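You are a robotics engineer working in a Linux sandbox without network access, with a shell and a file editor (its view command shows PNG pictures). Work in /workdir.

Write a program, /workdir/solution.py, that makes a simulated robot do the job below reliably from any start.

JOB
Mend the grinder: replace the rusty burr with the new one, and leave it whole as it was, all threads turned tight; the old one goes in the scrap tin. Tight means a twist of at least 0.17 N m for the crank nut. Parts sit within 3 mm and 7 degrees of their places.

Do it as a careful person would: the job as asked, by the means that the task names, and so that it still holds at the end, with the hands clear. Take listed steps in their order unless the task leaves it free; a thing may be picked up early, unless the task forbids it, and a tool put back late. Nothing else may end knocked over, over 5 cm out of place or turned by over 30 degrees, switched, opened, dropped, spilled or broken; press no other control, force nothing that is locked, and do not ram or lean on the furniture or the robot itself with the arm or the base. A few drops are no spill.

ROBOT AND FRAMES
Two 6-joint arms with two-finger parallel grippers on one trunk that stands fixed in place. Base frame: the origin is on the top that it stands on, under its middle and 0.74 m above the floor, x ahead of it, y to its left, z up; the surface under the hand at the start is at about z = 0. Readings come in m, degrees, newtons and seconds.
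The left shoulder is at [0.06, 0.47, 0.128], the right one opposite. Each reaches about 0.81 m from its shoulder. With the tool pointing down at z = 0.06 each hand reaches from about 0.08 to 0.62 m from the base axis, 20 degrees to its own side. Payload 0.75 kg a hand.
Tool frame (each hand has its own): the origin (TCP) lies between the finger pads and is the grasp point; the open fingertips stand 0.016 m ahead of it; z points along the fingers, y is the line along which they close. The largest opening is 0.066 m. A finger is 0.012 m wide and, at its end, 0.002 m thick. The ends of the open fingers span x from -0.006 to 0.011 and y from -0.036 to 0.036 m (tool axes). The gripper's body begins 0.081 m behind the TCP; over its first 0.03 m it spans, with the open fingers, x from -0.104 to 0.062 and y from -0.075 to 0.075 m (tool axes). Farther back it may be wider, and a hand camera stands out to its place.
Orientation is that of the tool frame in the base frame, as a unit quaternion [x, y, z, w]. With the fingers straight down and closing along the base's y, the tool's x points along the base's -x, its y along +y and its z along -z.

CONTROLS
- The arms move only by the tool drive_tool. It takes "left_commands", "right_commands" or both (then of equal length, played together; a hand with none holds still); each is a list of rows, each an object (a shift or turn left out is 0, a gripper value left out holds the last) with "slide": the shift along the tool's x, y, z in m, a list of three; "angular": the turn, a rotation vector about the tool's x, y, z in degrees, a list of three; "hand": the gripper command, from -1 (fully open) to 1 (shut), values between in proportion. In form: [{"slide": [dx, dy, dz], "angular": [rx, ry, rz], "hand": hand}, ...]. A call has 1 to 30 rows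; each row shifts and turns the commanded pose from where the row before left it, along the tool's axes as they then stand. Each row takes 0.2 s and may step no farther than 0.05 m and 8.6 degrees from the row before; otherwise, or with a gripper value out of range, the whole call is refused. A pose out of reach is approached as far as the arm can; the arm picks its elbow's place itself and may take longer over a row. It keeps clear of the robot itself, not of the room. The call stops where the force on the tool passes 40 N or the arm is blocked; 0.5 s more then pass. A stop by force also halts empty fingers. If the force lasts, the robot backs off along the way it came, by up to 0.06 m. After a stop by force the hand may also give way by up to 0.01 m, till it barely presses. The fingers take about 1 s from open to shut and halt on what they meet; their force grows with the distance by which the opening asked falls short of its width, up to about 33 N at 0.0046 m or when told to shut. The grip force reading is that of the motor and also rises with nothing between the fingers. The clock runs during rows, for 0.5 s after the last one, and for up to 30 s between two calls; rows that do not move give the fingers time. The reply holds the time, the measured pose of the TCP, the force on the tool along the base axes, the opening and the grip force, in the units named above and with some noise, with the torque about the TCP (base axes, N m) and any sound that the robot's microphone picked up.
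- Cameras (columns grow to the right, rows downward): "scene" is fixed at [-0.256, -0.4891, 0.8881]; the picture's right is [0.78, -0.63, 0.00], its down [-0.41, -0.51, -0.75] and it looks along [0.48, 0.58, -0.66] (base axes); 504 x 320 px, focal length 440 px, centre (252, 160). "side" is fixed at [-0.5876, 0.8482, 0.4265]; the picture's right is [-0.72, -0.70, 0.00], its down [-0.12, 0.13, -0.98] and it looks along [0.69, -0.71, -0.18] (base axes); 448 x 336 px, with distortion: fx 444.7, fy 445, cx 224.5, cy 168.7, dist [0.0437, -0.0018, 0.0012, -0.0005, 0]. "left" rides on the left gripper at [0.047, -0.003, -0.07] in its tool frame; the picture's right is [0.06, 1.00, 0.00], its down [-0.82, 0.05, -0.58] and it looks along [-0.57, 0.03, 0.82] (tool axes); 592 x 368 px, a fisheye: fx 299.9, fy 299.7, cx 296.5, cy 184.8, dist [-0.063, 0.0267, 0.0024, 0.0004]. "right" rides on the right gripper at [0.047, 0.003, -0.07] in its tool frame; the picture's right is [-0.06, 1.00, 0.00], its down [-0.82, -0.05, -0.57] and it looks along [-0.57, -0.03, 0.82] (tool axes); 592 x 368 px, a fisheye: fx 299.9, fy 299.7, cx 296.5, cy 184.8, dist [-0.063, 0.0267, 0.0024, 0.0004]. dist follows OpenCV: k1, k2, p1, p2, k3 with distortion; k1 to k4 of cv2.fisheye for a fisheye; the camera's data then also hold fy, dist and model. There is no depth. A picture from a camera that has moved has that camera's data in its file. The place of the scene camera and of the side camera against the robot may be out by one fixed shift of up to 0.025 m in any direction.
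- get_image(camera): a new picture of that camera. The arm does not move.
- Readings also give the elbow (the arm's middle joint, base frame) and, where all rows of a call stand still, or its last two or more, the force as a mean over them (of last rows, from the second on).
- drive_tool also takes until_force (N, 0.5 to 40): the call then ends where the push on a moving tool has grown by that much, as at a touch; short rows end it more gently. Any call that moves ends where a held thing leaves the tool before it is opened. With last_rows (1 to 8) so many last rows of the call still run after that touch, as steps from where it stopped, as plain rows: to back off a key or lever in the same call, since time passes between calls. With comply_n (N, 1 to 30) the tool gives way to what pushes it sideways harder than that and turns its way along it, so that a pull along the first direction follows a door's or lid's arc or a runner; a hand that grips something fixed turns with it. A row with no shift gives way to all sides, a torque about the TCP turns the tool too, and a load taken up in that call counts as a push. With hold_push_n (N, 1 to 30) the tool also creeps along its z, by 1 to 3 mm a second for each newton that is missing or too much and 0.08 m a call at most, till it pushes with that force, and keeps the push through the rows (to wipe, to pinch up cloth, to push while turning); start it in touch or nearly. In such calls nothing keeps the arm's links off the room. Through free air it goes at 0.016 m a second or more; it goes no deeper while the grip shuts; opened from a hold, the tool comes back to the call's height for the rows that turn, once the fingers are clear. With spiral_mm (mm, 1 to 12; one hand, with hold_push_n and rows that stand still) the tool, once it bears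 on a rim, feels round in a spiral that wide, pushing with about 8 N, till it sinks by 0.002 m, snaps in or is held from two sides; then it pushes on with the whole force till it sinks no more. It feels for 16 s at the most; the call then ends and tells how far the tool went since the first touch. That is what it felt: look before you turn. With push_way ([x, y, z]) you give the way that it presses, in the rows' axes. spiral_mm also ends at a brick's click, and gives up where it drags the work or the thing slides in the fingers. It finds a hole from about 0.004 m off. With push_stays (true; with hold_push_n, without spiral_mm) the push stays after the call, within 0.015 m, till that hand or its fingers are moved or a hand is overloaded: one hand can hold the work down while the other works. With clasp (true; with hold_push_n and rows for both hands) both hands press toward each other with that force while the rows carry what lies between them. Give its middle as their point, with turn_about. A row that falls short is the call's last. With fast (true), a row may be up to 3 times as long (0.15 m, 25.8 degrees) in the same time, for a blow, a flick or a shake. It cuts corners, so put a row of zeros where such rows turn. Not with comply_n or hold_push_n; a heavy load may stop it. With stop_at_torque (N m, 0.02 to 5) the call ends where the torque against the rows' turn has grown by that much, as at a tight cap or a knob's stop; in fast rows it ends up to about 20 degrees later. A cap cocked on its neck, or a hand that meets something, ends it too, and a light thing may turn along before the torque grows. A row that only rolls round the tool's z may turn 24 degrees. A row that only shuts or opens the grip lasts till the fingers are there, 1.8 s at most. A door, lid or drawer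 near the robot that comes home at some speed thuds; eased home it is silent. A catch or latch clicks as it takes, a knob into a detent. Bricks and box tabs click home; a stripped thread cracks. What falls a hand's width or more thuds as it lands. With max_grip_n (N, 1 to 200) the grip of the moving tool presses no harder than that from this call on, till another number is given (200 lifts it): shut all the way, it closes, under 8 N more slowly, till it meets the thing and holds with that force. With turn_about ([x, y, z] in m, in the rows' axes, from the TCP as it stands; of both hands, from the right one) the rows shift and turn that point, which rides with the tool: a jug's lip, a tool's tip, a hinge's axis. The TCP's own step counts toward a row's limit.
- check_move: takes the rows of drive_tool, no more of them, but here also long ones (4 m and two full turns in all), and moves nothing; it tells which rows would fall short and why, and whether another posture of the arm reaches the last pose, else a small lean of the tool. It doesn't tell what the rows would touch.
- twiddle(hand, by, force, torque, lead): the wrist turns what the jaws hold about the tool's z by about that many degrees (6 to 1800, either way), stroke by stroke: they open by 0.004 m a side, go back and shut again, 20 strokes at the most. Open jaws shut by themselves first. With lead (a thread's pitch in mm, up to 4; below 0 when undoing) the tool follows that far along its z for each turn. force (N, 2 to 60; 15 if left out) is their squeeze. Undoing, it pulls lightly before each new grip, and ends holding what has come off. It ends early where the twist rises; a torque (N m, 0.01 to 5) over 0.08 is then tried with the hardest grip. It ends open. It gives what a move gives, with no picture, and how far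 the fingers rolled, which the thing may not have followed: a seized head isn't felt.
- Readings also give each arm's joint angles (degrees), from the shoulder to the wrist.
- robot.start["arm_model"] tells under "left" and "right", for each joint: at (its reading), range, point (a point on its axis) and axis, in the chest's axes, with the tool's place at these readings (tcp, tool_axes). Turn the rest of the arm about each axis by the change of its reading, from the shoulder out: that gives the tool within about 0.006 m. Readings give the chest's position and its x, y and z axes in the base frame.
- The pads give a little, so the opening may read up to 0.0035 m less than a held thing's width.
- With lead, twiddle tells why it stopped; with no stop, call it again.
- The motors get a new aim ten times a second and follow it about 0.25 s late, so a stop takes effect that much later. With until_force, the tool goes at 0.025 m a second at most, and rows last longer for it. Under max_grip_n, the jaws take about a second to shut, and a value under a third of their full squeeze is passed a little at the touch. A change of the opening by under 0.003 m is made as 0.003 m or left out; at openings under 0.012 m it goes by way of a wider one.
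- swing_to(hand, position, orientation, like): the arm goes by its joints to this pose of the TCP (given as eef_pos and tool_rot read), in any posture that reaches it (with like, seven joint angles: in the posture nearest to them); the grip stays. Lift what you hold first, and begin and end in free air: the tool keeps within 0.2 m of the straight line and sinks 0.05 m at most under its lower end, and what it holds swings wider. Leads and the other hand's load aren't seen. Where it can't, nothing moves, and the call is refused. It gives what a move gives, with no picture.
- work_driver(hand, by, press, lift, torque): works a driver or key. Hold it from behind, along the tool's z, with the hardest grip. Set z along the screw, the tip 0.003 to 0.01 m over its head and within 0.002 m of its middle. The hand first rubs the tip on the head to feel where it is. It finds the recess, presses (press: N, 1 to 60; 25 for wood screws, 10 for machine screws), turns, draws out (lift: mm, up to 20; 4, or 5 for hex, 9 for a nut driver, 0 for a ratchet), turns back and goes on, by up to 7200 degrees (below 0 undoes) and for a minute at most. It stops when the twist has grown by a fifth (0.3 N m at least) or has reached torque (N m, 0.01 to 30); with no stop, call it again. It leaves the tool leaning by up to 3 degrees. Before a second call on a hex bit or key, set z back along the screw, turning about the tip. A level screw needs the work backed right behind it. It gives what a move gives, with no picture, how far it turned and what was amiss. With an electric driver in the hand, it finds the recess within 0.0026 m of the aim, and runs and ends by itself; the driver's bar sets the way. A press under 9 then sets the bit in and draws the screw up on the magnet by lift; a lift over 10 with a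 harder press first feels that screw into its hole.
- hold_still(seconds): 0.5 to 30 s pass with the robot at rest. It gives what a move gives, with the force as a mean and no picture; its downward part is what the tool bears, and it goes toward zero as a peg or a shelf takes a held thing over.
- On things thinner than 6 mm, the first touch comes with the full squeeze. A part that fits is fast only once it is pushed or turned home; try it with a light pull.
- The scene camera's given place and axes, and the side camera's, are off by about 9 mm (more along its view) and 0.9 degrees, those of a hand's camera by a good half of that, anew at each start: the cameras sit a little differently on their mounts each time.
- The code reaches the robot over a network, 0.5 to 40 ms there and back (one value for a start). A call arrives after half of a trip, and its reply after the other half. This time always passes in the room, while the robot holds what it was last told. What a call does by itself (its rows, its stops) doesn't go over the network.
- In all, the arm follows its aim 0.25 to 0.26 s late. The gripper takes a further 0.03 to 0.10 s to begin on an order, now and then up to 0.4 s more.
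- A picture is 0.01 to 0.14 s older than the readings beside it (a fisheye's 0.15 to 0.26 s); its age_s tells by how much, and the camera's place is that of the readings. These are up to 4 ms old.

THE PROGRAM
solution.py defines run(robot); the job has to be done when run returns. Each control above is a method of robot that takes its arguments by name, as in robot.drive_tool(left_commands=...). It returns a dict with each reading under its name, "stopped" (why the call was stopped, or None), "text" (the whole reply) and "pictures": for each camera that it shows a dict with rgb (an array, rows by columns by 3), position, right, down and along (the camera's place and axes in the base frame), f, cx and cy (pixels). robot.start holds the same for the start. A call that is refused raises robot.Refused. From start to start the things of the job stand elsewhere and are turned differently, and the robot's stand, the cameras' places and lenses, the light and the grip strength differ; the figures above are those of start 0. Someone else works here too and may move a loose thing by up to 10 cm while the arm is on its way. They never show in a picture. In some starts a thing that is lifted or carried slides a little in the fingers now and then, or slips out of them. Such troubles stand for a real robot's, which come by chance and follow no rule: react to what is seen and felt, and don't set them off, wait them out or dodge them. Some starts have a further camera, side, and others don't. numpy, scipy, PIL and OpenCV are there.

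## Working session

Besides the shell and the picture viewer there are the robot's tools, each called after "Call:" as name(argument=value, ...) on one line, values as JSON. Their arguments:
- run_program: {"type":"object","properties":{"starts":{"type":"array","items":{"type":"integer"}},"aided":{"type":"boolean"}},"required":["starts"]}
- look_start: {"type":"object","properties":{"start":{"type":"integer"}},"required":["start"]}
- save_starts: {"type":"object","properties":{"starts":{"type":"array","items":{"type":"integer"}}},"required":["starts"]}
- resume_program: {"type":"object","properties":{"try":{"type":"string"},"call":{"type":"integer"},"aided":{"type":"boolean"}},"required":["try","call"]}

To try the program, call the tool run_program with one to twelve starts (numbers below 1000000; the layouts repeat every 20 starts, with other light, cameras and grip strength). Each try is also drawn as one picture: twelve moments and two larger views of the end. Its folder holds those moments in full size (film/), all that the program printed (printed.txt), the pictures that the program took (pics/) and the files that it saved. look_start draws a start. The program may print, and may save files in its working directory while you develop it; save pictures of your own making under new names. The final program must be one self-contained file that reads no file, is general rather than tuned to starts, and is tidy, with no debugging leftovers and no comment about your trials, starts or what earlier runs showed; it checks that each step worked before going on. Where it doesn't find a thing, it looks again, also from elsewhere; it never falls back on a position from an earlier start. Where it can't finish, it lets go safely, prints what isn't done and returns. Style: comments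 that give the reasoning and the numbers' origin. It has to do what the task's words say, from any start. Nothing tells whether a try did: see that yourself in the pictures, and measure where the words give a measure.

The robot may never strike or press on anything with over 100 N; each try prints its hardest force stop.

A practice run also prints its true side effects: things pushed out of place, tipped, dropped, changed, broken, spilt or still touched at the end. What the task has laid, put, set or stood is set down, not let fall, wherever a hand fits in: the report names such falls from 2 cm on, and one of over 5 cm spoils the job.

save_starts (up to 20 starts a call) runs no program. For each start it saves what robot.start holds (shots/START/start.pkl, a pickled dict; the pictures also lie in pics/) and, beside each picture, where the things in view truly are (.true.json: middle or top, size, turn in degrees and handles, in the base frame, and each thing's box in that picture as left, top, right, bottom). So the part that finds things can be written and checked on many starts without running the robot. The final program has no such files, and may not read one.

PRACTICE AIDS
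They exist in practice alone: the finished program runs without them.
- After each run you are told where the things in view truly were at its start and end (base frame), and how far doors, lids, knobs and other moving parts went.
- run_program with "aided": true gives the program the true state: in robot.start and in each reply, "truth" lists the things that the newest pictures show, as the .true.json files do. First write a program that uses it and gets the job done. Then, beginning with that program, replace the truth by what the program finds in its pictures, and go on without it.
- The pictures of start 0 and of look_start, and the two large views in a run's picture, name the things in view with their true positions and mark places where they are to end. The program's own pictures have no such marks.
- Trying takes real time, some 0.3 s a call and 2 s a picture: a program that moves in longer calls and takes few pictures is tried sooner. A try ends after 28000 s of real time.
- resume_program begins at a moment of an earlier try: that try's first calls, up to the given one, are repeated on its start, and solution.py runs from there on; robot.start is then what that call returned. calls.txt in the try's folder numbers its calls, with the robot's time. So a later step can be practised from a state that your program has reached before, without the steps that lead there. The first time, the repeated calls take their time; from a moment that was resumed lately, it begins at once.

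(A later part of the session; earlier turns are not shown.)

```bash
cd /workdir && cat src/e_room.py src/f_scene.py
```

```text
# ---------------------------------------------------------------- finding things

def table_grid(cell):
    x, y = np.meshgrid(np.arange(-0.15, 0.75, cell), np.arange(-0.7, 0.7, cell), indexing="ij")
    return np.dstack([x, y, 0 * x])


def disc(radius, cell):
    n = math.ceil(radius / cell)
    return np.hypot(*np.mgrid[-n:n + 1, -n:n + 1]) * cell


def candidates(view, thing, on=0.0, count=4):
    """Upright poses at which the picture, seen as a map from above, shows the thing's blob."""
    inner, outer = thing.radii
    cell = max(2 * MM, outer / 12)
    grid = table_grid(cell) + (thing.anchor[2] - thing.foot + on) * UP
    like, shown = (np.float32(a) for a in view.match(thing.stuff, grid))
    r = disc(1.9 * outer, cell)

    def mean(mask):
        mask = np.float32(mask / mask.sum())
        return cv2.filter2D(like, -1, mask) / np.maximum(cv2.filter2D(shown, -1, mask), 0.7)

    score = mean((r >= inner) & (r <= outer)) - mean((r > 1.4 * outer) & (r < 1.9 * outer))
    for _ in range(count):
        i, j = np.unravel_index(score.argmax(), score.shape)
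        if score[i, j] < 0.2:
            return
        score[np.linalg.norm(grid - grid[i, j], axis=2) < 1.5 * outer] = 0
        poses = [pose(grid[i, j], rot(yaw * UP)) @ pose(-thing.anchor)
                 for yaw in (np.arange(0, thing.period, 3 * DEG) if thing.marks else [0.0])]
        if thing.marks:
            stuff, points = thing.marks
            marked = view.match(stuff, np.array([apply(T, points) for T in poses]))[0].mean(1)
            poses = [poses[(marked + np.roll(marked, 1) + np.roll(marked, -1)).argmax()]]
        yield poses[0]


def measure(view, thing, guess, spread, others=(), solids=None, about=None, **options):
    """Fits a thing near the pose guess; others are (thing, pose) pairs that may hide it."""
    eye = inv(view.T)
    hiding = [(solid, eye @ T) for other, T in others for solid in other.solids]
    spread = np.array(spread) * np.repeat([MM, DEG], 3)
    if thing.period is None and about is None:
        spread[5] = 1e-4
    found = fit(view, lambda T: outline(view, solids or thing.solids, T, hiding, spacing=4),
                eye @ guess, spread, thing.middle if about is None else about, **options)
    trace(view, thing, solids or thing.solids, hiding, guess, found)  #D
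    return found._replace(T=view.T @ found.T)


def convincing(found):
    return found.share > 0.55 and found.count >= 16


# ---------------------------------------------------------------- where there is room

class Room:
    """Maps of the table: the heights of what stands on it, and where it was seen to be bare."""

    CELL = 5 * MM
    # Room kept round obstacles, sideways and above: at the least, and by choice.
    MARGINS = ((7 * MM, 3 * MM), (25 * MM, 18 * MM))

    def __init__(self, shoulders):
        self.grid = table_grid(self.CELL)
        self.robot = np.float32(self.within((0, 0), 0.06))
        for shoulder in shoulders:
            self.robot += 0.03 * self.within(shoulder, 0.14) + 0.12 * self.within(shoulder, 0.07)
        # Till the leaflet is found, its height may be met anywhere.
        self.leaflet = np.full_like(self.robot, 0.265)

    def within(self, place, radius):
        return np.linalg.norm(self.grid[..., :2] - place[:2], axis=2) < radius

    def cells(self, points):
        cells = np.round((points[..., :2] - self.grid[0, 0, :2]) / self.CELL).astype(int)
        return np.clip(cells, 0, np.array(self.robot.shape) - 1)

    def at(self, chart, points):
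        cells = self.cells(points)
        return chart[cells[..., 0], cells[..., 1]]

    def heights(self, things):
        heights = np.maximum(self.robot, self.leaflet)
        for thing in things:
            for solid in thing.solids:
                points, layer = apply(thing.T, solid.hull), np.zeros_like(heights)
                cv2.fillConvexPoly(layer, cv2.convexHull(np.int32(self.cells(points)[:, ::-1])),
                                   float(points[:, 2].max()))
                heights = np.maximum(heights, layer)
        return heights

    def floors(self, things):
        """For each of the margins, the height that any point of the hand has to stay above."""
        heights = self.heights(things)
        return [cv2.dilate(np.where(heights > 0, heights + above, -1).astype(np.float32),
                           np.uint8(disc(beside, self.CELL) <= beside + MM))
                for beside, above in self.MARGINS]

    def depths(self, floors, hand, T, points):
        """How far the tool at T has to rise to clear each floor; the forearm counts too."""
        wrist, elbow = hand.links(T)
        side = 0.03 * way(hand.bearing(wrist) + math.pi / 2)
        arm = np.linspace(wrist, elbow, 16) - 0.035 * UP
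        points = np.vstack([apply(T, points), arm, arm + side, arm - side])
        return np.array([(self.at(floor, points) - points[:, 2]).max() for floor in floors])

    def bare(self, view):
        """Where a picture shows the table top, and which cells it shows at all."""
        like, shown = view.match("table", self.grid)
        return cv2.medianBlur(np.float32(like), 3) > 0.5, shown

    def find_leaflet(self, views, near):
        """The leaflet is an easel 0.42 m wide: find its foot line, with table before it and
        paper behind it. From there it rises to 0.265 m within 0.09 m and is 0.195 m deep."""
        table = np.any([self.bare(view)[0] for view in views], 0)
        paper = np.any([view.match("steel", self.grid)[0] > 0.5 for view in views], 0) & ~table
        chart = np.float32(paper) - table
        x, y = np.mgrid[-45:46, -45:46] * self.CELL
        best = (0.3, None, None)
        for yaw in np.arange(-60, 61, 2) * DEG:
            depth, along = x * math.cos(yaw) + y * math.sin(yaw), y * math.cos(yaw) - x * math.sin(yaw)
            mask = np.sign(depth) * (np.abs(depth) < 0.03) * (np.abs(along) < 0.21)
            score = cv2.filter2D(chart, -1, np.float32(mask / np.abs(mask).sum()),
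                                 borderType=cv2.BORDER_CONSTANT) * self.within(near, 0.33)
            if score.max() > best[0]:
                best = (score.max(), self.grid.reshape(-1, 3)[score.argmax()], yaw)
        _, foot, yaw = best
        say("leaflet", best[0], foot, yaw and yaw / DEG)  #D
        if foot is None:
            return False
        depth, along = (self.grid - foot) @ way(yaw), (self.grid - foot) @ way(yaw + math.pi / 2)
        self.leaflet = np.float32(np.clip(depth * 0.265 / 0.09, 0.01, 0.265)
                                  * ((depth > -5 * MM) & (depth < 0.2) & (np.abs(along) < 0.22)))
        return True

    def route(self, floors, hand, goal, points):
        """The shortest way to goal: straight or bowed to a side, and lifted over what is below.
        A load is raised before it goes across, so that it is never swung toward a thing."""
        start, best = hand.T, (math.inf, None)
        line = goal[:3, 3] - start[:3, 3]
        turn = abs(hand.roll_at(goal) - hand.roll_at(start))
        shares = np.linspace(0, 1, 3 + int(max(np.linalg.norm(line) / 0.012, turn / (5 * DEG))))
        straight = [hand.between(start, goal, share) for share in shares]
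        aside = way(math.atan2(line[1], line[0]) + math.pi / 2)
        for bow in (0, 0.06, -0.06, 0.12, -0.12, 0.2, -0.2):
            poses = [pose(bow * math.sin(math.pi * s) * aside) @ T for s, T in zip(shares, straight)]
            least, wanted = np.array([self.depths(floors, hand, T, points) for T in poses]).T
            most = np.array([hand.headroom(T) for T in poses])
            lifts = taut(shares, np.clip(wanted, 0, 0.3))
            if hand.load:
                level = np.array([T[2, 3] for T in poses])
                lifts = np.maximum.accumulate((level + lifts)[::-1])[::-1] - level
            lifts = np.minimum(lifts, most)
            poses = [raised(T, lift) for T, lift in zip(poses, lifts)]
            if (least > lifts).any() or min(apply(T, points)[:, 2].min() for T in poses) < 0:
                continue
            poses.append(goal)
            places = np.array([T[:3, 3] for T in [start] + poses])
            cost = (np.linalg.norm(np.diff(places, axis=0), axis=1).sum() + abs(bow)
                    + 10 * np.clip(wanted - lifts, 0, 0.03).max())
            best = min(best, (cost, poses), key=lambda option: option[0])
        return best[1]


def taut(x, y):
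    """The heights of a string pulled tight over the points (x, y)."""
    corners = []
    for point in zip(x, y):
        while len(corners) > 1:
            (x0, y0), (x1, y1) = corners[-2:]
            if (y1 - y0) * (point[0] - x0) > (point[1] - y0) * (x1 - x0):
                break
            corners.pop()
        corners.append(point)
    return np.interp(x, *zip(*corners))


# ---------------------------------------------------------------- what is where

class Scene:
    """Knows where the things are, moves the hands among them and looks at them."""

    def __init__(self, robot):
        self.hands = [Hand(robot, "left"), Hand(robot, "right")]
        self.room = Room([hand.shoulder for hand in self.hands])
        self.body, self.tin = body(), tin()
        self.nut, self.crank, self.hopper = nut(), crank(), hopper()
        self.old, self.new = burr("rusty burr", "rust", "rust"), burr("new burr", "steel", "mirror")
        self.everything = [self.body, self.tin, self.nut, self.crank, self.hopper, self.old, self.new]
        # How unsure the joint offsets of both arms are, and the grinder's x, y and turn.
        self.doubt = np.diag(np.r_[np.tile([0.6, 0.7, 0.9, 2.5, 2.5, 2.5], 2) * DEG,
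                                   0.05, 0.05, 10 * DEG] ** 2)

    def things(self, *but):
        held = [hand.load for hand in self.hands]
        return [thing for thing in self.everything
                if thing.T is not None and thing not in held and thing not in but]

    def over(self, below, place, reach):
        return below.T is not None and (np.abs(apply(inv(below.T), place)[:2]) < reach).all()

    def mounted(self, thing):
        return thing.T is not None and self.over(self.body, thing.T[:3, 3], 0.06)

    def grinder(self):
        return [thing for thing in self.things() if self.mounted(thing)]

    def misfit(self, part):
        """Shift and turn of a part against its place in the grinder."""
        about = pose(part.foot * UP)
        error = gap(about, inv(self.body.T) @ part.T @ about)
        error[5] = wrap(error[5], part.period) if part.period else 0
        return error

    def lies(self, part):
        """Seated means well within the task's 3 mm and 7 degrees."""
        if self.mounted(part):
            error = self.misfit(part)
            near = np.linalg.norm(error[:3]) < 2.5 * MM and np.linalg.norm(error[3:]) < 6.5 * DEG
            return "seat" if near else "grinder"
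        return "tin" if self.over(self.tin, part.T[:3, 3], (0.05, 0.04)) else "table"

    # ------------------------------------------------------------ moving about

    def shape(self, hand):
        points = hand_points(hand.width)
        return np.vstack([points, hand.load.points(hand.held)]) if hand.load else points

    def travel(self, hand, goal):
        """One arm moves at a time, while the other waits over its own side of the table."""
        for other in self.hands:
            if other is not hand:
                self.rest(other)
        self.go(hand, goal)

    def go(self, hand, goal):
        route = self.room.route(self.room.floors(self.things()), hand, goal, self.shape(hand))
        if route is None:
            raise Setback(f"the {hand.side} hand has no clear way to {np.round(goal[:3, 3], 2)}")
        if not hand.load:
            route = route[:-2:2] + route[-2:]
        hand.line(*route, step=0.015 if hand.load else 0.027)

    def rest(self, hand):
        place = (0.28, hand.shoulder[1], 0.32)
        if np.linalg.norm(hand.T[:3, 3] - place) > 0.05:
            self.go(hand, pose(place, downward(0)))

    def viewpoint(self, hand, target, distance, heading=None):
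        """A pose that shows target just under the fingertips, 22 degrees from the tool's z."""
        heading = hand.bearing(target) if heading is None else heading
        floors, shape = self.room.floors(self.things()), self.shape(hand)
        heights = self.room.heights([thing for thing in self.things()
                                     if not self.over(thing, target, 0.03)])
        options = []
        for turn, lean, further in itertools.product((0, 25, -25, 50, -50, 90, -90),
                                                     (0, 10, 20, 30), (1, 1.25, 1.6)):
            R = downward(heading + turn * DEG, lean * DEG)
            eye = target - distance * further * R @ (-math.sin(22 * DEG), 0, math.cos(22 * DEG))
            T, sight = pose(eye - R @ hand.eye[:3, 3], R), np.linspace(eye, target, 30)[:-3]
            cost = abs(turn) / 60 + lean / 30 + 2 * (further - 1) + hand.strain(T)
            if (cost < math.inf and hand.headroom(T) > 0
                    and self.room.depths(floors, hand, T, shape)[1] < 0):
                hidden = self.leaflet_found and (self.room.at(heights, sight) > sight[:, 2]).any()
                options.append((cost + 3 * hidden, T))
        return min(options, key=lambda option: option[0])[1] if options else None

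    def look_at(self, hand, target, distance, heading=None):
        T = self.viewpoint(hand, target, distance, heading)
        if T is None:
            return None
        if np.linalg.norm(gap(hand.T, T) * (1, 1, 1, 0.1, 0.1, 0.1)) > 0.015:
            self.travel(hand, T)
        return hand.look()

    def nearest(self, place):
        busy = [hand for hand in self.hands if hand.load]
        return busy[0] if busy else min(
            self.hands, key=lambda hand: np.linalg.norm(hand.shoulder[:2] - place[:2]))

    # ------------------------------------------------------------ measuring

    def around(self, place, *but):
        """What may hide a thing at place."""
        return ([(thing, thing.T) for thing in self.things(*but) if thing.seen
                 and np.linalg.norm(thing.T[:2, 3] - place[:2]) < 0.2]
                + [(hand.load, hand.T @ hand.held) for hand in self.hands
                   if hand.load and hand.load not in but])

    def calibrate(self, hand, view, found):
        """The grinder stands upright and fast, so its picture tells how far the joints' readings
        are off. A Kalman step; the offsets drift a little with posture and load."""
        mine = slice(0, 6) if hand is self.hands[0] else slice(6, 12)
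        in_camera, about = inv(view.T) @ found.T @ self.body.middle, self.body.middle

        def error(x):
            camera = hand.fk(hand.q + x[mine])[0] @ hand.eye
            return gap(about, inv(upright(x[12], x[13], 0, x[14])) @ camera @ in_camera)

        P = self.doubt
        P[mine, mine] += np.eye(6) * (0.1 * DEG) ** 2
        noise = (np.linalg.inv(found.info + np.eye(6))
                 + np.diag(np.repeat([0.1 * MM, 0.1 * DEG], 3) ** 2))
        x = before = np.r_[self.hands[0].offset, self.hands[1].offset, self.body.T[:2, 3],
                           yaw_of(self.body.T)]
        say("  calibrate", hand.side, mmdeg(error(x)), round(found.share, 2), found.count)  #D
        for _ in range(3):
            J = np.array([error(x + 1e-6 * unit) - error(x) for unit in np.eye(15)]).T / 1e-6
            gain = P @ J.T @ np.linalg.inv(J @ P @ J.T + noise)
            x = before - gain @ (error(x) + J @ (before - x))
        self.doubt = P - gain @ J @ P
        hand.offset = x[mine]
        self.hands[0].offset, self.hands[1].offset = x[:6], x[6:12]
        shift = upright(x[12], x[13], 0, x[14]) @ inv(self.body.T)
        for thing in self.grinder():
            thing.T = shift @ thing.T
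        view.T = hand.T @ hand.eye

    def sight(self, hand, view):
        """Corrects a hand by the grinder, if the picture shows enough of it."""
        whole = [self.body] + [self.hopper] * (self.hopper in self.things() and self.hopper.seen
                                               and self.lies(self.hopper) == "seat")
        solids = [solid for thing in whole for solid in thing.solids]
        others = self.around(self.body.T[:3, 3], *whole)
        for options in ({"reaches": (6, 4, 3, 2, 2)}, {"shift": 24}):
            found = measure(view, self.body, self.body.T, (4, 4, 4, 1.5, 1.5, 1.5), others, solids,
                            **options)
            if convincing(found) and found.count > 60:
                self.calibrate(hand, view, found)
                return True
        return False

    def face_grinder(self, hand, heading=None):
        """A close picture of the grinder, by which the hand has been corrected."""
        heading = hand.bearing(self.body.T[:3, 3]) if heading is None else heading
        for turn, distance in ((0, 0.22), (0, 0.28), (30, 0.25), (-30, 0.25)):
            view = self.look_at(hand, self.body.T[:3, 3] + 0.11 * UP, distance, heading + turn * DEG)
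            if view and self.sight(hand, view):
                return view
        raise Setback("the grinder is not to be seen where it stood")

    def spot(self, view, thing):
        """Finds a thing standing on the table or in the tin: where it was, else anywhere."""
        known = [] if thing.T is None else [thing.T]
        for guess in itertools.chain(known, candidates(view, thing)):
            place = apply(guess, thing.anchor)
            if self.over(self.body, place, (0.066, 0.082)) or self.room.at(
                    self.room.leaflet * self.leaflet_found, place) > 0.03:
                continue
            in_tin = thing is not self.tin and self.over(self.tin, place, 0.05)
            yaw = yaw_of(guess)
            if known and thing.period:
                yaw = yaw_of(thing.T) + wrap(yaw - yaw_of(thing.T), thing.period)
            guess = thing.standing(*guess[:2, 3], yaw, TIN_FLOOR * in_tin)
            found = max((measure(view, thing, guess @ upright(0, 0, 0, turn * DEG), (8, 8, 3, 0.6, 0.6, 10),
                                 self.around(place, thing, self.tin))
                         for turn in ((0, 90) if thing is self.tin else (0,))), key=lambda f: f.share)
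            if convincing(found):
                self.note(thing, found.T)
                return True
        return False

    def note(self, thing, T):
        middle = (T @ thing.middle)[:3, 3]
        thing.T, thing.seen = upright(*middle, yaw_of(T)) @ inv(thing.middle), True
        say("  note", thing.name, versus(thing))  #D

    def spot_mounted(self, view, part):
        """Finds a part on the grinder: in its seat, or stuck on the way there."""
        others, best = self.around(self.body.T[:3, 3], part), NO_FIT
        yaw = yaw_of(self.body.T)
        for height in [0] + part.gates + [THREAD] * (part is self.nut):
            for turn in np.arange(0, part.period or 1, 20 * DEG) if height else [0]:
                guess = upright(*self.body.T[:2, 3], height, yaw + turn)
                found = measure(view, part, guess, (1.5, 1.5, 3, 2, 2, 8), others,
                                about=pose(part.pad * UP))
                best = max(best, found, key=lambda f: f.share * convincing(f))
            if best.share > 0.7:
                break
        if convincing(best):
            if part.period and abs(wrap(yaw_of(best.T) - yaw_of(part.T))) > part.period / 2:
                best = best._replace(T=best.T @ upright(0, 0, 0, part.period))
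            part.T, part.seen = best.T, True
            say("  mounted", part.name, mmdeg(self.misfit(part)), round(best.share, 2), versus(part))  #D
        return convincing(best)

    def weigh(self, hand, view):
        """Measures how the part sits in the fingers. They centre it between them and keep it
        parallel to them, but it may slide or swing along the pads."""
        part, best = hand.load, NO_FIT
        others, pad = self.around(hand.T[:3, 3], part), pose(PAD)
        for swing in (0, 8, -8, 18, -18):
            held = pad @ pose(R=rot([0, swing * DEG, 0])) @ inv(pad) @ hand.held
            found = measure(view, part, hand.T @ held, (3, 1, 3, 1, 4, 3), others,
                            about=inv(held) @ pad)
            best = max(best, found, key=lambda f: f.share * convincing(f))
            if best.share > 0.75:
                break
        if convincing(best):
            held = inv(hand.T) @ best.T
            say("  weigh", part.name, mmdeg(gap(hand.held @ pose(part.pad * UP), held @ pose(part.pad * UP))), round(best.share, 2), best.count)  #D
            hand.held = held
        return convincing(best)

    # ------------------------------------------------------------ searching

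    def lookouts(self, near):
        """Pictures of the table, beginning at the place near and going farther and farther."""
        places = [np.array([x, y, 0.0]) for x in (0.12, 0.27, 0.42) for y in np.linspace(-0.4, 0.4, 6)]
        places.sort(key=lambda place: np.linalg.norm(place[:2] - near[:2]))
        first = near * (1, 1, 0)
        for place, turn, distance in ([(first, 0, 0.25), (first, 50, 0.33)]
                                      + [(place, 0, 0.38) for place in places]):
            hand = self.nearest(place)
            if self.room.at(self.room.leaflet * self.leaflet_found, place) < 0.1:
                view = self.look_at(hand, place, distance, hand.bearing(place) + turn * DEG)
                if view:
                    yield view

    def locate(self, thing, hand=None):
        """Looks for a thing where it was last, then round about."""
        near = self.body.T[:3, 3] if thing.T is None else apply(thing.T, thing.middle[:3, 3])
        thing.seen = False
        if thing.T is not None and self.over(self.body, near, 0.11) and near[2] > 0.09:
            hand = hand or self.nearest(near)
            for turn in (0, 50):
                view = self.face_grinder(hand, heading_of(hand.T) + turn * DEG if hand.roll_at(hand.T) ** 2 < 1
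                                         else hand.bearing(near) + turn * DEG)
                if self.spot_mounted(view, thing):
                    return
            thing.T = None
        elif hand:
            view = self.look_at(hand, near, 0.2, heading_of(hand.T))
            if view and self.spot(view, thing):
                return
        if not any(self.spot(view, thing) for view in self.lookouts(near)):
            raise Trouble(f"the {thing.name} is not to be found")

    def find_grinder(self, hand):
        """Finds the whole grinder with a hand whose readings may still be off by degrees."""
        solids = self.body.solids + self.hopper.solids + self.crank.solids
        side = np.sign(hand.shoulder[1])
        places = [(x, side * y, 0.1) for y in (0.05, 0.2, -0.1, 0.35) for x in (0.25, 0.15, 0.38)]
        if self.body.T is not None:
            places = [self.body.T[:3, 3] + 0.1 * UP] + places
        for place in places:
            view = self.look_at(hand, np.array(place), 0.32)
            for guess in candidates(view, self.body) if view else ():
                found = max((measure(view, self.body, upright(*guess[:3, 3], yaw * DEG),
                                     (15, 15, 15, 4, 4, 10), (), solids,
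                                     reaches=(16, 12, 9, 6, 4, 3, 2, 2))
                             for yaw in range(0, 360, 30)), key=lambda f: f.share * f.count)
                if convincing(found) and found.count > 100:
                    if self.body.T is None:
                        for thing in (self.body, self.nut, self.crank, self.hopper, self.old):
                            thing.T, thing.seen = upright(*found.T[:2, 3], 0, yaw_of(found.T)), True
                    self.calibrate(hand, view, found)
                    return True
        return False

    def survey(self):
        """Each hand is corrected by the grinder from three sides and then maps its half."""
        self.leaflet_found, views = False, []
        hands = sorted(self.hands, key=lambda hand: abs(hand.T[1, 3]))
        for hand in hands:
            if not self.find_grinder(hand):
                raise Trouble(f"the {hand.side} hand does not find the grinder")
            place = self.body.T[:3, 3]
            for turn in (-40, 40):
                view = self.look_at(hand, place + 0.1 * UP, 0.28, hand.bearing(place) + turn * DEG)
                if view and self.sight(hand, view):
                    views.append(view)
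            for out, heading in ((0.05, 0), (0.2, 0)):
                view = self.look_at(hand, place + (0.05, out * np.sign(hand.shoulder[1]), 0), 0.38, heading)
                if view:
                    views.append(view)
        self.leaflet_found = self.room.find_leaflet(views, self.body.T[:3, 3])
        if not self.leaflet_found:
            raise Trouble("the leaflet is not to be found, so it cannot be kept clear of")
        # From here on the grinder is the fixed point that the hands are corrected by.
        self.doubt[12:], self.doubt[:, 12:] = 0, 0
        say("survey", versus(self.body), [hand.offset / DEG for hand in self.hands])  #D
        for thing in (self.tin, self.new):
            if not any(self.spot(view, thing) for view in views):
                self.locate(thing)
```

```bash
cd /workdir && cat src/g_job.py
```

```text
# ---------------------------------------------------------------- the job

PITCH = 1 * MM
THREAD = 6 * MM
STROKE = 160 * DEG
NUT_OPEN = 0.036
TIGHT = 0.17
TRIES = 8


class Job(Scene):
    """Takes the parts from place to place."""

    tight = False

    # ------------------------------------------------------------ choosing grips and places

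    def effort(self, floors, hand, part, T, lift):
        """How awkward it is for the open hand to stand at T and to rise by lift from there."""
        strain = max(hand.strain(T), hand.strain(raised(T, lift)))
        if strain == math.inf:
            return strain
        least, wanted = self.room.depths(floors, hand, T, part.hand_shape)
        return math.inf if least > 0 else strain + 25 * np.clip(wanted, 0, 0.04)

    def goals(self, part, where):
        """The poses that would do for a part, and the floors and the lift that go with them."""
        if where == "tin":
            poses = [part.standing(*self.tin.T[:2, 3], yaw * DEG, TIN_FLOOR) for yaw in range(0, 360, 15)]
            return poses, self.room.floors(self.things(part, self.tin)), 0.05
        step = 2 * math.pi if part is self.hopper else part.period or 15 * DEG
        poses = [self.body.T @ upright(0, 0, 0, yaw) for yaw in np.arange(0, 6.2, step)]
        return poses, self.room.floors(self.things(part, *self.grinder())), part.clear + 4 * MM

    def best_goal(self, hand, part, grip, poses, floors, lift):
        return min(((self.effort(floors, hand, part, P @ grip, lift), P) for P in poses),
                   key=lambda option: option[0])

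    def plan(self, part, where):
        """Hand, grip and goal for a part. The goal is None where it has to go onto the table,
        be it to stay there or for the other hand to take it on."""
        if self.mounted(part):
            _, floors, lift = self.goals(part, "seat")
            lift -= self.misfit(part)[2]
        else:
            floors, lift = self.room.floors(self.things(part, self.tin)), 0.03
        goals = None if where == "table" else self.goals(part, where)
        options = []
        for hand, (grip, cost) in itertools.product(self.hands, part.grips):
            cost += self.effort(floors, hand, part, part.T @ grip, lift)
            if cost < math.inf:
                options.append((cost + 3, hand, grip, None))
                if goals:
                    more, goal = self.best_goal(hand, part, grip, *goals)
                    options.append((cost + more, hand, grip, goal))
        if not options:
            raise Trouble(f"neither hand can take the {part.name} where it lies")
        cost, hand, grip, goal = min(options, key=lambda option: option[0])
        say("plan", part.name, where, hand.side, round(cost, 2), "turn", round(heading_of(grip) / DEG), "lean", round(180 - tilt_of(grip) / DEG), "direct" if goal is not None else "park")  #D
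        return hand, grip, goal

    def parking(self, hand, part, grip, where):
        """A place on the table with room round it, seen to be bare, from which the part can go on
        to where it is wanted."""
        target = self.tin if where == "tin" else self.body
        taker = hand if where == "table" else min(
            self.hands, key=lambda other: np.linalg.norm(other.shoulder[:2] - target.T[:2, 3]))
        floors = self.room.floors(self.things(part))
        taken = self.room.heights(self.things(part)) > 0
        if part is not self.new and not self.mounted(self.new):
            taken |= self.room.within(self.new.T[:3, 3], 0.06)
        space = cv2.distanceTransform(np.uint8(~taken), cv2.DIST_L2, 5) * Room.CELL
        options = []
        for place in self.room.grid[::4, ::4].reshape(-1, 3):
            away = np.linalg.norm(place - self.body.T[:3, 3])
            if away > 0.36 or place[0] < 0.06 or self.room.at(space, place) < 0.04:
                continue
            for turn in (0, 30, -30, 60, -60):
                P = part.standing(*place[:2], hand.bearing(place) + turn * DEG - heading_of(grip))
                if hand.strain(P @ grip) == math.inf:
                    continue
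                free = self.room.at(space, part.points(P)).min()
                if free > 0.025:
                    again = P @ upright(0, 0, 0, taker.bearing(place) - hand.bearing(place)) @ grip
                    options.append((3 * away + 20 * max(0, 0.07 - free) + sum(
                        self.effort(floors, who, part, T, 0.08)
                        for who, T in ((hand, P @ grip), (taker, again))), P))
        options = [P for cost, P in sorted(options, key=lambda option: option[0]) if cost < math.inf]
        for _ in range(5):
            if not options:
                break
            P = options[0]
            view = None if hand.load else self.look_at(hand, (P @ part.middle)[:3, 3], 0.3)
            if view is None:
                return P
            bare, shown = self.room.bare(view)
            if not self.mounted(self.new) and part is not self.new:
                before = self.new.T
                if self.spot(view, self.new) and np.linalg.norm(gap(before, self.new.T)[:3]) > 0.02:
                    return self.parking(hand, part, grip, where)
            near = lambda chart: cv2.blur(np.float32(chart), (9, 9))
            doubtful, covered = near(~bare), near(shown & ~bare)
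            for option in options[:60]:
                if self.room.at(doubtful, part.points(option)).max() < 0.1:
                    say("parking", part.name, option[:2, 3], round(yaw_of(option) / DEG))  #D
                    return option
            options = [P for P in options[1:] if self.room.at(covered, part.points(P)).max() < 0.1]
        raise Trouble(f"there is no room on the table for the {part.name}")

    # ------------------------------------------------------------ taking

    def reach_for(self, hand, part, grip):
        """Brings the open fingers round a part, looking twice on the way."""
        if self.mounted(part):
            hand.jaws(OPEN)
            self.face_grinder(hand, heading_of(part.T @ grip))
            T = self.upright_on_shaft(part) @ grip
            self.travel(hand, raised(T, min(0.022, hand.headroom(T))))
            self.sight(hand, hand.look())
        else:
            hand.jaws(OPEN)
            for back, up in ((0.045, 0.075), (0.005, 0.03)):
                before, T = part.T, part.T @ grip
                self.travel(hand, pose(up * UP - back * way(heading_of(T))) @ T)
                part.seen = False
                if not self.spot(hand.look(), part):
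                    raise Setback(f"the {part.name} is not where it was")
                if np.linalg.norm(gap(before @ grip, part.T @ grip) * (1, 1, 1, 0, 0, 0.1)) > 0.025:
                    raise Setback(f"the {part.name} has been moved")
            T = part.T @ grip
            hand.line(raised(T, 0.025))
        if part.opening < OPEN:
            hand.jaws(part.opening)
        hand.line(raised(T, 3 * MM), step=0.007)
        hand.settle(T, within=0.7 * MM)
        say("  at grip", mmdeg(gap(T, hand.T)))  #D

    def upright_on_shaft(self, part):
        error = self.misfit(part)
        if self.lies(part) == "seat":
            error[:3] = 0
        return upright(*(self.body.T @ pose(error[:3]))[:3, 3], yaw_of(part.T))

    def lift(self, hand):
        """Straight up till the part is off the shaft or the table; then a look at it."""
        part = hand.load
        P = hand.T @ hand.held
        on_shaft = self.over(self.body, P[:3, 3], 0.03)
        rise = part.clear + 8 * MM - P[2, 3] if on_shaft else 0.02 - (P[2, 3] + part.foot)
        if rise > 0:
            T = raised(hand.T, min(rise, hand.headroom(hand.T)))
            hand.line(T, step=0.005)
            hand.settle(T, within=1.5 * MM, tries=3)
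        if not self.weigh(hand, hand.look()):
            say("  not weighed")  #D

    # ------------------------------------------------------------ putting

    def height(self, hand, T):
        return hand.T[2, 3] - T[2, 3]

    def release(self, hand, part):
        hand.relax()
        hand.let_go(max(hand.width, part.opening))
        hand.line(raised(hand.T, min(0.03, hand.headroom(hand.T))), step=0.006)

    def set_down(self, hand, goal):
        """Lowers the part till the arm stops following its command."""
        part = hand.load
        self.travel(hand, raised(goal @ inv(hand.held), 0.035))
        view = hand.look()
        self.weigh(hand, view)
        if self.over(self.tin, goal[:3, 3], 0.03):
            if not self.spot(view, self.tin):
                self.locate(self.tin)
            if not self.over(self.tin, goal[:3, 3], 0.012):
                raise Setback("the tin has been moved")
        T = goal @ inv(hand.held)
        hand.line(raised(T, 0.008), step=0.007)
        hand.settle(raised(T, 0.006), within=1.5 * MM, tries=3)
        for depth in (3, 6, 9):
            hand.line(raised(T, -depth * MM), step=0.003, touching=True)
            if self.height(hand, T) > (2.5 - depth) * MM:
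                break
        say("  down", mmdeg(gap(T, hand.T)), depth, hand.force)  #D
        self.release(hand, part)

    def creep(self, hand, T, lowest):
        """Down in steps of 2 mm, keeping to the axis, as far as lowest or till something bars it."""
        for height in np.arange(self.height(hand, T) - 2 * MM, lowest - MM, -2 * MM):
            hand.settle(raised(T, height), within=0.3 * MM, tries=1)
            say("    creep", round(height / MM, 1), mmdeg(gap(T, hand.T)), hand.force)  #D
            if self.height(hand, T) - height > 3 * MM:
                break

    def wiggle(self, hand, goal, lowest):
        """Bears lightly on the part and circles it, turning it to and fro, till it sinks."""
        T, start = goal @ inv(hand.held), self.height(hand, goal @ inv(hand.held))
        for radius, turn in itertools.product((0.8, 1.6, 2.6), (0, 3, -3)):
            hand.line(*[pose(radius * MM * way(a) + (start - 3.5 * MM) * UP) @ goal
                        @ upright(0, 0, 0, turn * radius / 1.6 * DEG) @ inv(hand.held)
                        for a in np.arange(0, 6.3, 0.52)], touching=True)
            say("    wiggle", radius, turn, mmdeg(gap(T, hand.T)), hand.force)  #D
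            if self.height(hand, T) < max(lowest, start - 2.5 * MM):
                return True
        return False

    def lower(self, hand, T, height):
        if self.height(hand, T) > height + 2 * MM:
            hand.settle(raised(T, self.height(hand, T)), within=1.5 * MM, tries=3)
            hand.line(raised(T, height), step=0.005)

    def insert(self, hand, goal):
        """Threads the part onto the shaft and takes it down as far as it goes without turning."""
        part, T = hand.load, goal @ inv(hand.held)
        hover = raised(T, part.clear + 8 * MM)
        self.travel(hand, raised(hover, min(0, hand.headroom(hover))))
        self.lower(hand, T, part.gates[0] + 7 * MM)
        view = hand.look()
        self.sight(hand, view)
        if not self.weigh(hand, view):
            raise Setback(f"the {part.name} is not to be made out in the fingers")
        T = goal @ inv(hand.held)
        hand.settle(raised(T, part.gates[0] + 4 * MM), within=0.35 * MM)
        say("  over gate", mmdeg(gap(T, hand.T)), versus(part, hand))  #D
        for gate in part.gates:
            self.lower(hand, T, gate + 5 * MM)
            self.creep(hand, T, gate - 5 * MM)
            if self.height(hand, T) > gate - 3 * MM and not self.wiggle(hand, goal, gate - 3 * MM):
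                raise Setback(f"the {part.name} does not go on")
        seat = THREAD if part is self.nut else 0
        self.creep(hand, T, seat - 4 * MM)
        if self.height(hand, T) > seat + 3 * MM and not self.wiggle(hand, goal, seat + 2 * MM):
            raise Setback(f"the {part.name} does not go home")
        say("  home", mmdeg(gap(T, hand.T)), versus(part, hand))  #D

    # ------------------------------------------------------------ the nut

    def new_bite(self, hand, roll, left):
        """Opens, rolls the wrist back and shuts again on the nut, which stands left above its
        seat. The fingers have centred the arm on it, so only the height is corrected."""
        hand.relax()
        hand.let_go(NUT_OPEN)
        if (np.abs(apply(inv(self.body.T), hand.T[:3, 3])[:2]).max() > 5 * MM
                or hand.T[2, 3] < self.nut.grips[0][0][2, 3] - 5 * MM):
            raise Setback("the fingers have strayed from the nut")
        hand.roll(roll)
        for _ in range(2):
            T = hand.T
            hand.settle(raised(T, self.nut.grips[0][0][2, 3] + left - T[2, 3]))
            hand.relax()
            hand.jaws(0)
            say("  bite at", round(left / MM, 1), hand.T[:3, 3] * 1000, hand.width)  #D
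            if abs(hand.width - self.nut.width) < 1.6 * MM:
                return
            hand.jaws(NUT_OPEN)
            left += 2 * MM
        raise Setback("the fingers do not find the nut on the shaft")

    def stroke(self, hand, to, **options):
        """Turns the nut; tells how far that raised it, and whether the twist ended the stroke."""
        start = hand.q[5]
        stopped = hand.roll(to, **options)
        say("  stroke", round(start / DEG), round(hand.q[5] / DEG), hand.twist, hand.width)  #D
        return PITCH * (hand.q[5] - start) / (2 * math.pi), stopped

    def unscrew(self, hand):
        """A short wrench to break the nut loose, then long strokes till a light pull lifts it.
        On a nut that is still fast the fingers would walk off, so the twist ends a long stroke."""
        part, self.tight = self.nut, False
        left, roll, fast = max(0, self.misfit(part)[2]), hand.command[5], True
        part.seen = False
        for _ in range(14):
            self.new_bite(hand, roll, min(left, THREAD))
            if fast:
                self.stroke(hand, roll + 24 * DEG, step=6 * DEG)
            rise, fast = self.stroke(hand, STROKE, step=12 * DEG, stop_at_torque=0.12)
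            left += rise
            if left > THREAD:
                before = hand.T[2, 3]
                hand.line(raised(hand.T, 9 * MM), step=0.003, touching=True)
                say("  pull", (hand.T[2, 3] - before) * 1000, hand.force)  #D
                if hand.T[2, 3] - before > 4 * MM:
                    part.T = hand.T @ inv(part.grips[0][0])
                    return hand.take(part)
            roll = 0 if fast else -STROKE
        raise Setback("the nut does not come off")

    def screw_on(self, hand, left):
        """Strokes till the twist rises, then the last few degrees by feel."""
        idle, self.nut.seen = [], False
        for _ in range(14):
            rise, stopped = self.stroke(hand, -STROKE, step=8 * DEG, stop_at_torque=0.1)
            left = max(0, left + rise)
            if not stopped:
                idle.append(hand.twist)
            elif left < 2 * PITCH and self.tighten(hand, np.median(idle or [0.13])):
                self.tight = True
                return self.release(hand, self.nut)
            self.new_bite(hand, STROKE, left)
        raise Setback("the nut does not come tight")

    def tighten(self, hand, idle):
        """Small steps from rest, till the twist beyond the wrist's idle friction is safely over
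        TIGHT. Each bite is short, since the fingers walk off a nut that no longer turns."""
        for bite in range(4):
            self.new_bite(hand, (8 - 8 * bite) * DEG, 0)
            twists = []
            for _ in range(9):
                hand.roll(hand.command[5] - 2 * DEG)
                twists.append(hand.twist - idle)
                if len(twists) > 1 and np.mean(twists[-2:]) > 1.3 * TIGHT:
                    say("  tight", idle, np.array(twists), hand.width)  #D
                    return True
            say("  not tight", idle, np.array(twists), hand.width)  #D
        return False

    # ------------------------------------------------------------ the steps

    def done(self, part, where):
        return self.lies(part) == where and (self.tight or part is not self.nut or where != "seat")

    def bring(self, part, where):
        """Takes a part to the "table", the "tin" or its "seat", and sees that it is there."""
        hand = None
        for _ in range(TRIES):
            try:
                if not (hand and hand.load):
                    if not part.seen:
                        self.locate(part, hand)
                    if self.done(part, where):
                        return
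                    hand, grip, goal = self.plan(part, where)
                    spare = self.parking(hand, part, grip, where) if goal is None else None
                    self.reach_for(hand, part, grip)
                    if part is not self.nut or not self.mounted(part):
                        hand.take(part)
                    elif where == "seat" and self.misfit(part)[2] < THREAD - PITCH:
                        left = max(0, self.misfit(part)[2])
                        self.new_bite(hand, STROKE, left)
                        self.screw_on(hand, left)
                        continue
                    else:
                        self.unscrew(hand)
                self.lift(hand)
                if spare is None:
                    cost, goal = self.best_goal(hand, part, inv(hand.held), *self.goals(part, where))
                    if cost == math.inf:
                        spare = self.parking(hand, part, inv(hand.held), where)
                if spare is not None:
                    turn = heading_of(spare @ grip) - heading_of(spare @ inv(hand.held))
                    self.set_down(hand, spare @ upright(0, 0, 0, 0 if part.period else turn))
                elif where == "tin":
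                    self.set_down(hand, goal)
                else:
                    self.insert(hand, goal)
                    if part is self.nut:
                        self.screw_on(hand, THREAD)
                    else:
                        self.release(hand, part)
            except Setback as setback:
                print(f"Trying again: {setback}.")
                say("SETBACK", setback)  #D
                if hand and not hand.load:
                    self.release(hand, part)
        raise Trouble(f"the {part.name} could not be brought to the {where}")

    def steps(self):
        return [("find the grinder, the new burr and the tin", self.survey),
                ("take the crank nut off", lambda: self.bring(self.nut, "table")),
                ("take the crank off", lambda: self.bring(self.crank, "table")),
                ("take the hopper off", lambda: self.bring(self.hopper, "table")),
                ("put the rusty burr in the tin", lambda: self.bring(self.old, "tin")),
                ("seat the new burr", lambda: self.bring(self.new, "seat")),
                ("put the hopper back", lambda: self.bring(self.hopper, "seat")),
                ("put the crank back", lambda: self.bring(self.crank, "seat")),
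                ("screw the crank nut tight", lambda: self.bring(self.nut, "seat"))]

    def leave(self):
        """Whatever is still held goes onto the table, and the hands go clear."""
        for hand in self.hands:
            for _ in range(3):
                try:
                    if hand.load:
                        self.lift(hand)
                        self.set_down(hand, self.parking(hand, hand.load, inv(hand.held), "table"))
                    self.rest(hand)
                    break
                except (Trouble, hand.robot.Refused) as trouble:
                    print(f"The {hand.side} hand is not clear yet: {trouble}.")


def run(robot):
    robot = recorded(robot)  #D
    job = Job(robot)  #F
    job, first = resumed(lambda: Job(robot))  #D
    steps = job.steps()
    del steps[:first]  #D
    try:
        while steps:
            say("=====", steps[0][0]); checkpoint(job, 9 - len(steps))  #D
            steps[0][1]()
            steps.pop(0)
    except (Trouble, robot.Refused) as trouble:
        print(f"Stopped: {trouble}. Not done: {'; '.join(name for name, _ in steps)}.")
        say("STOPPED", trouble)  #D
    job.leave()
    say("END", len(steps), robot.last["t"])  #D
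```

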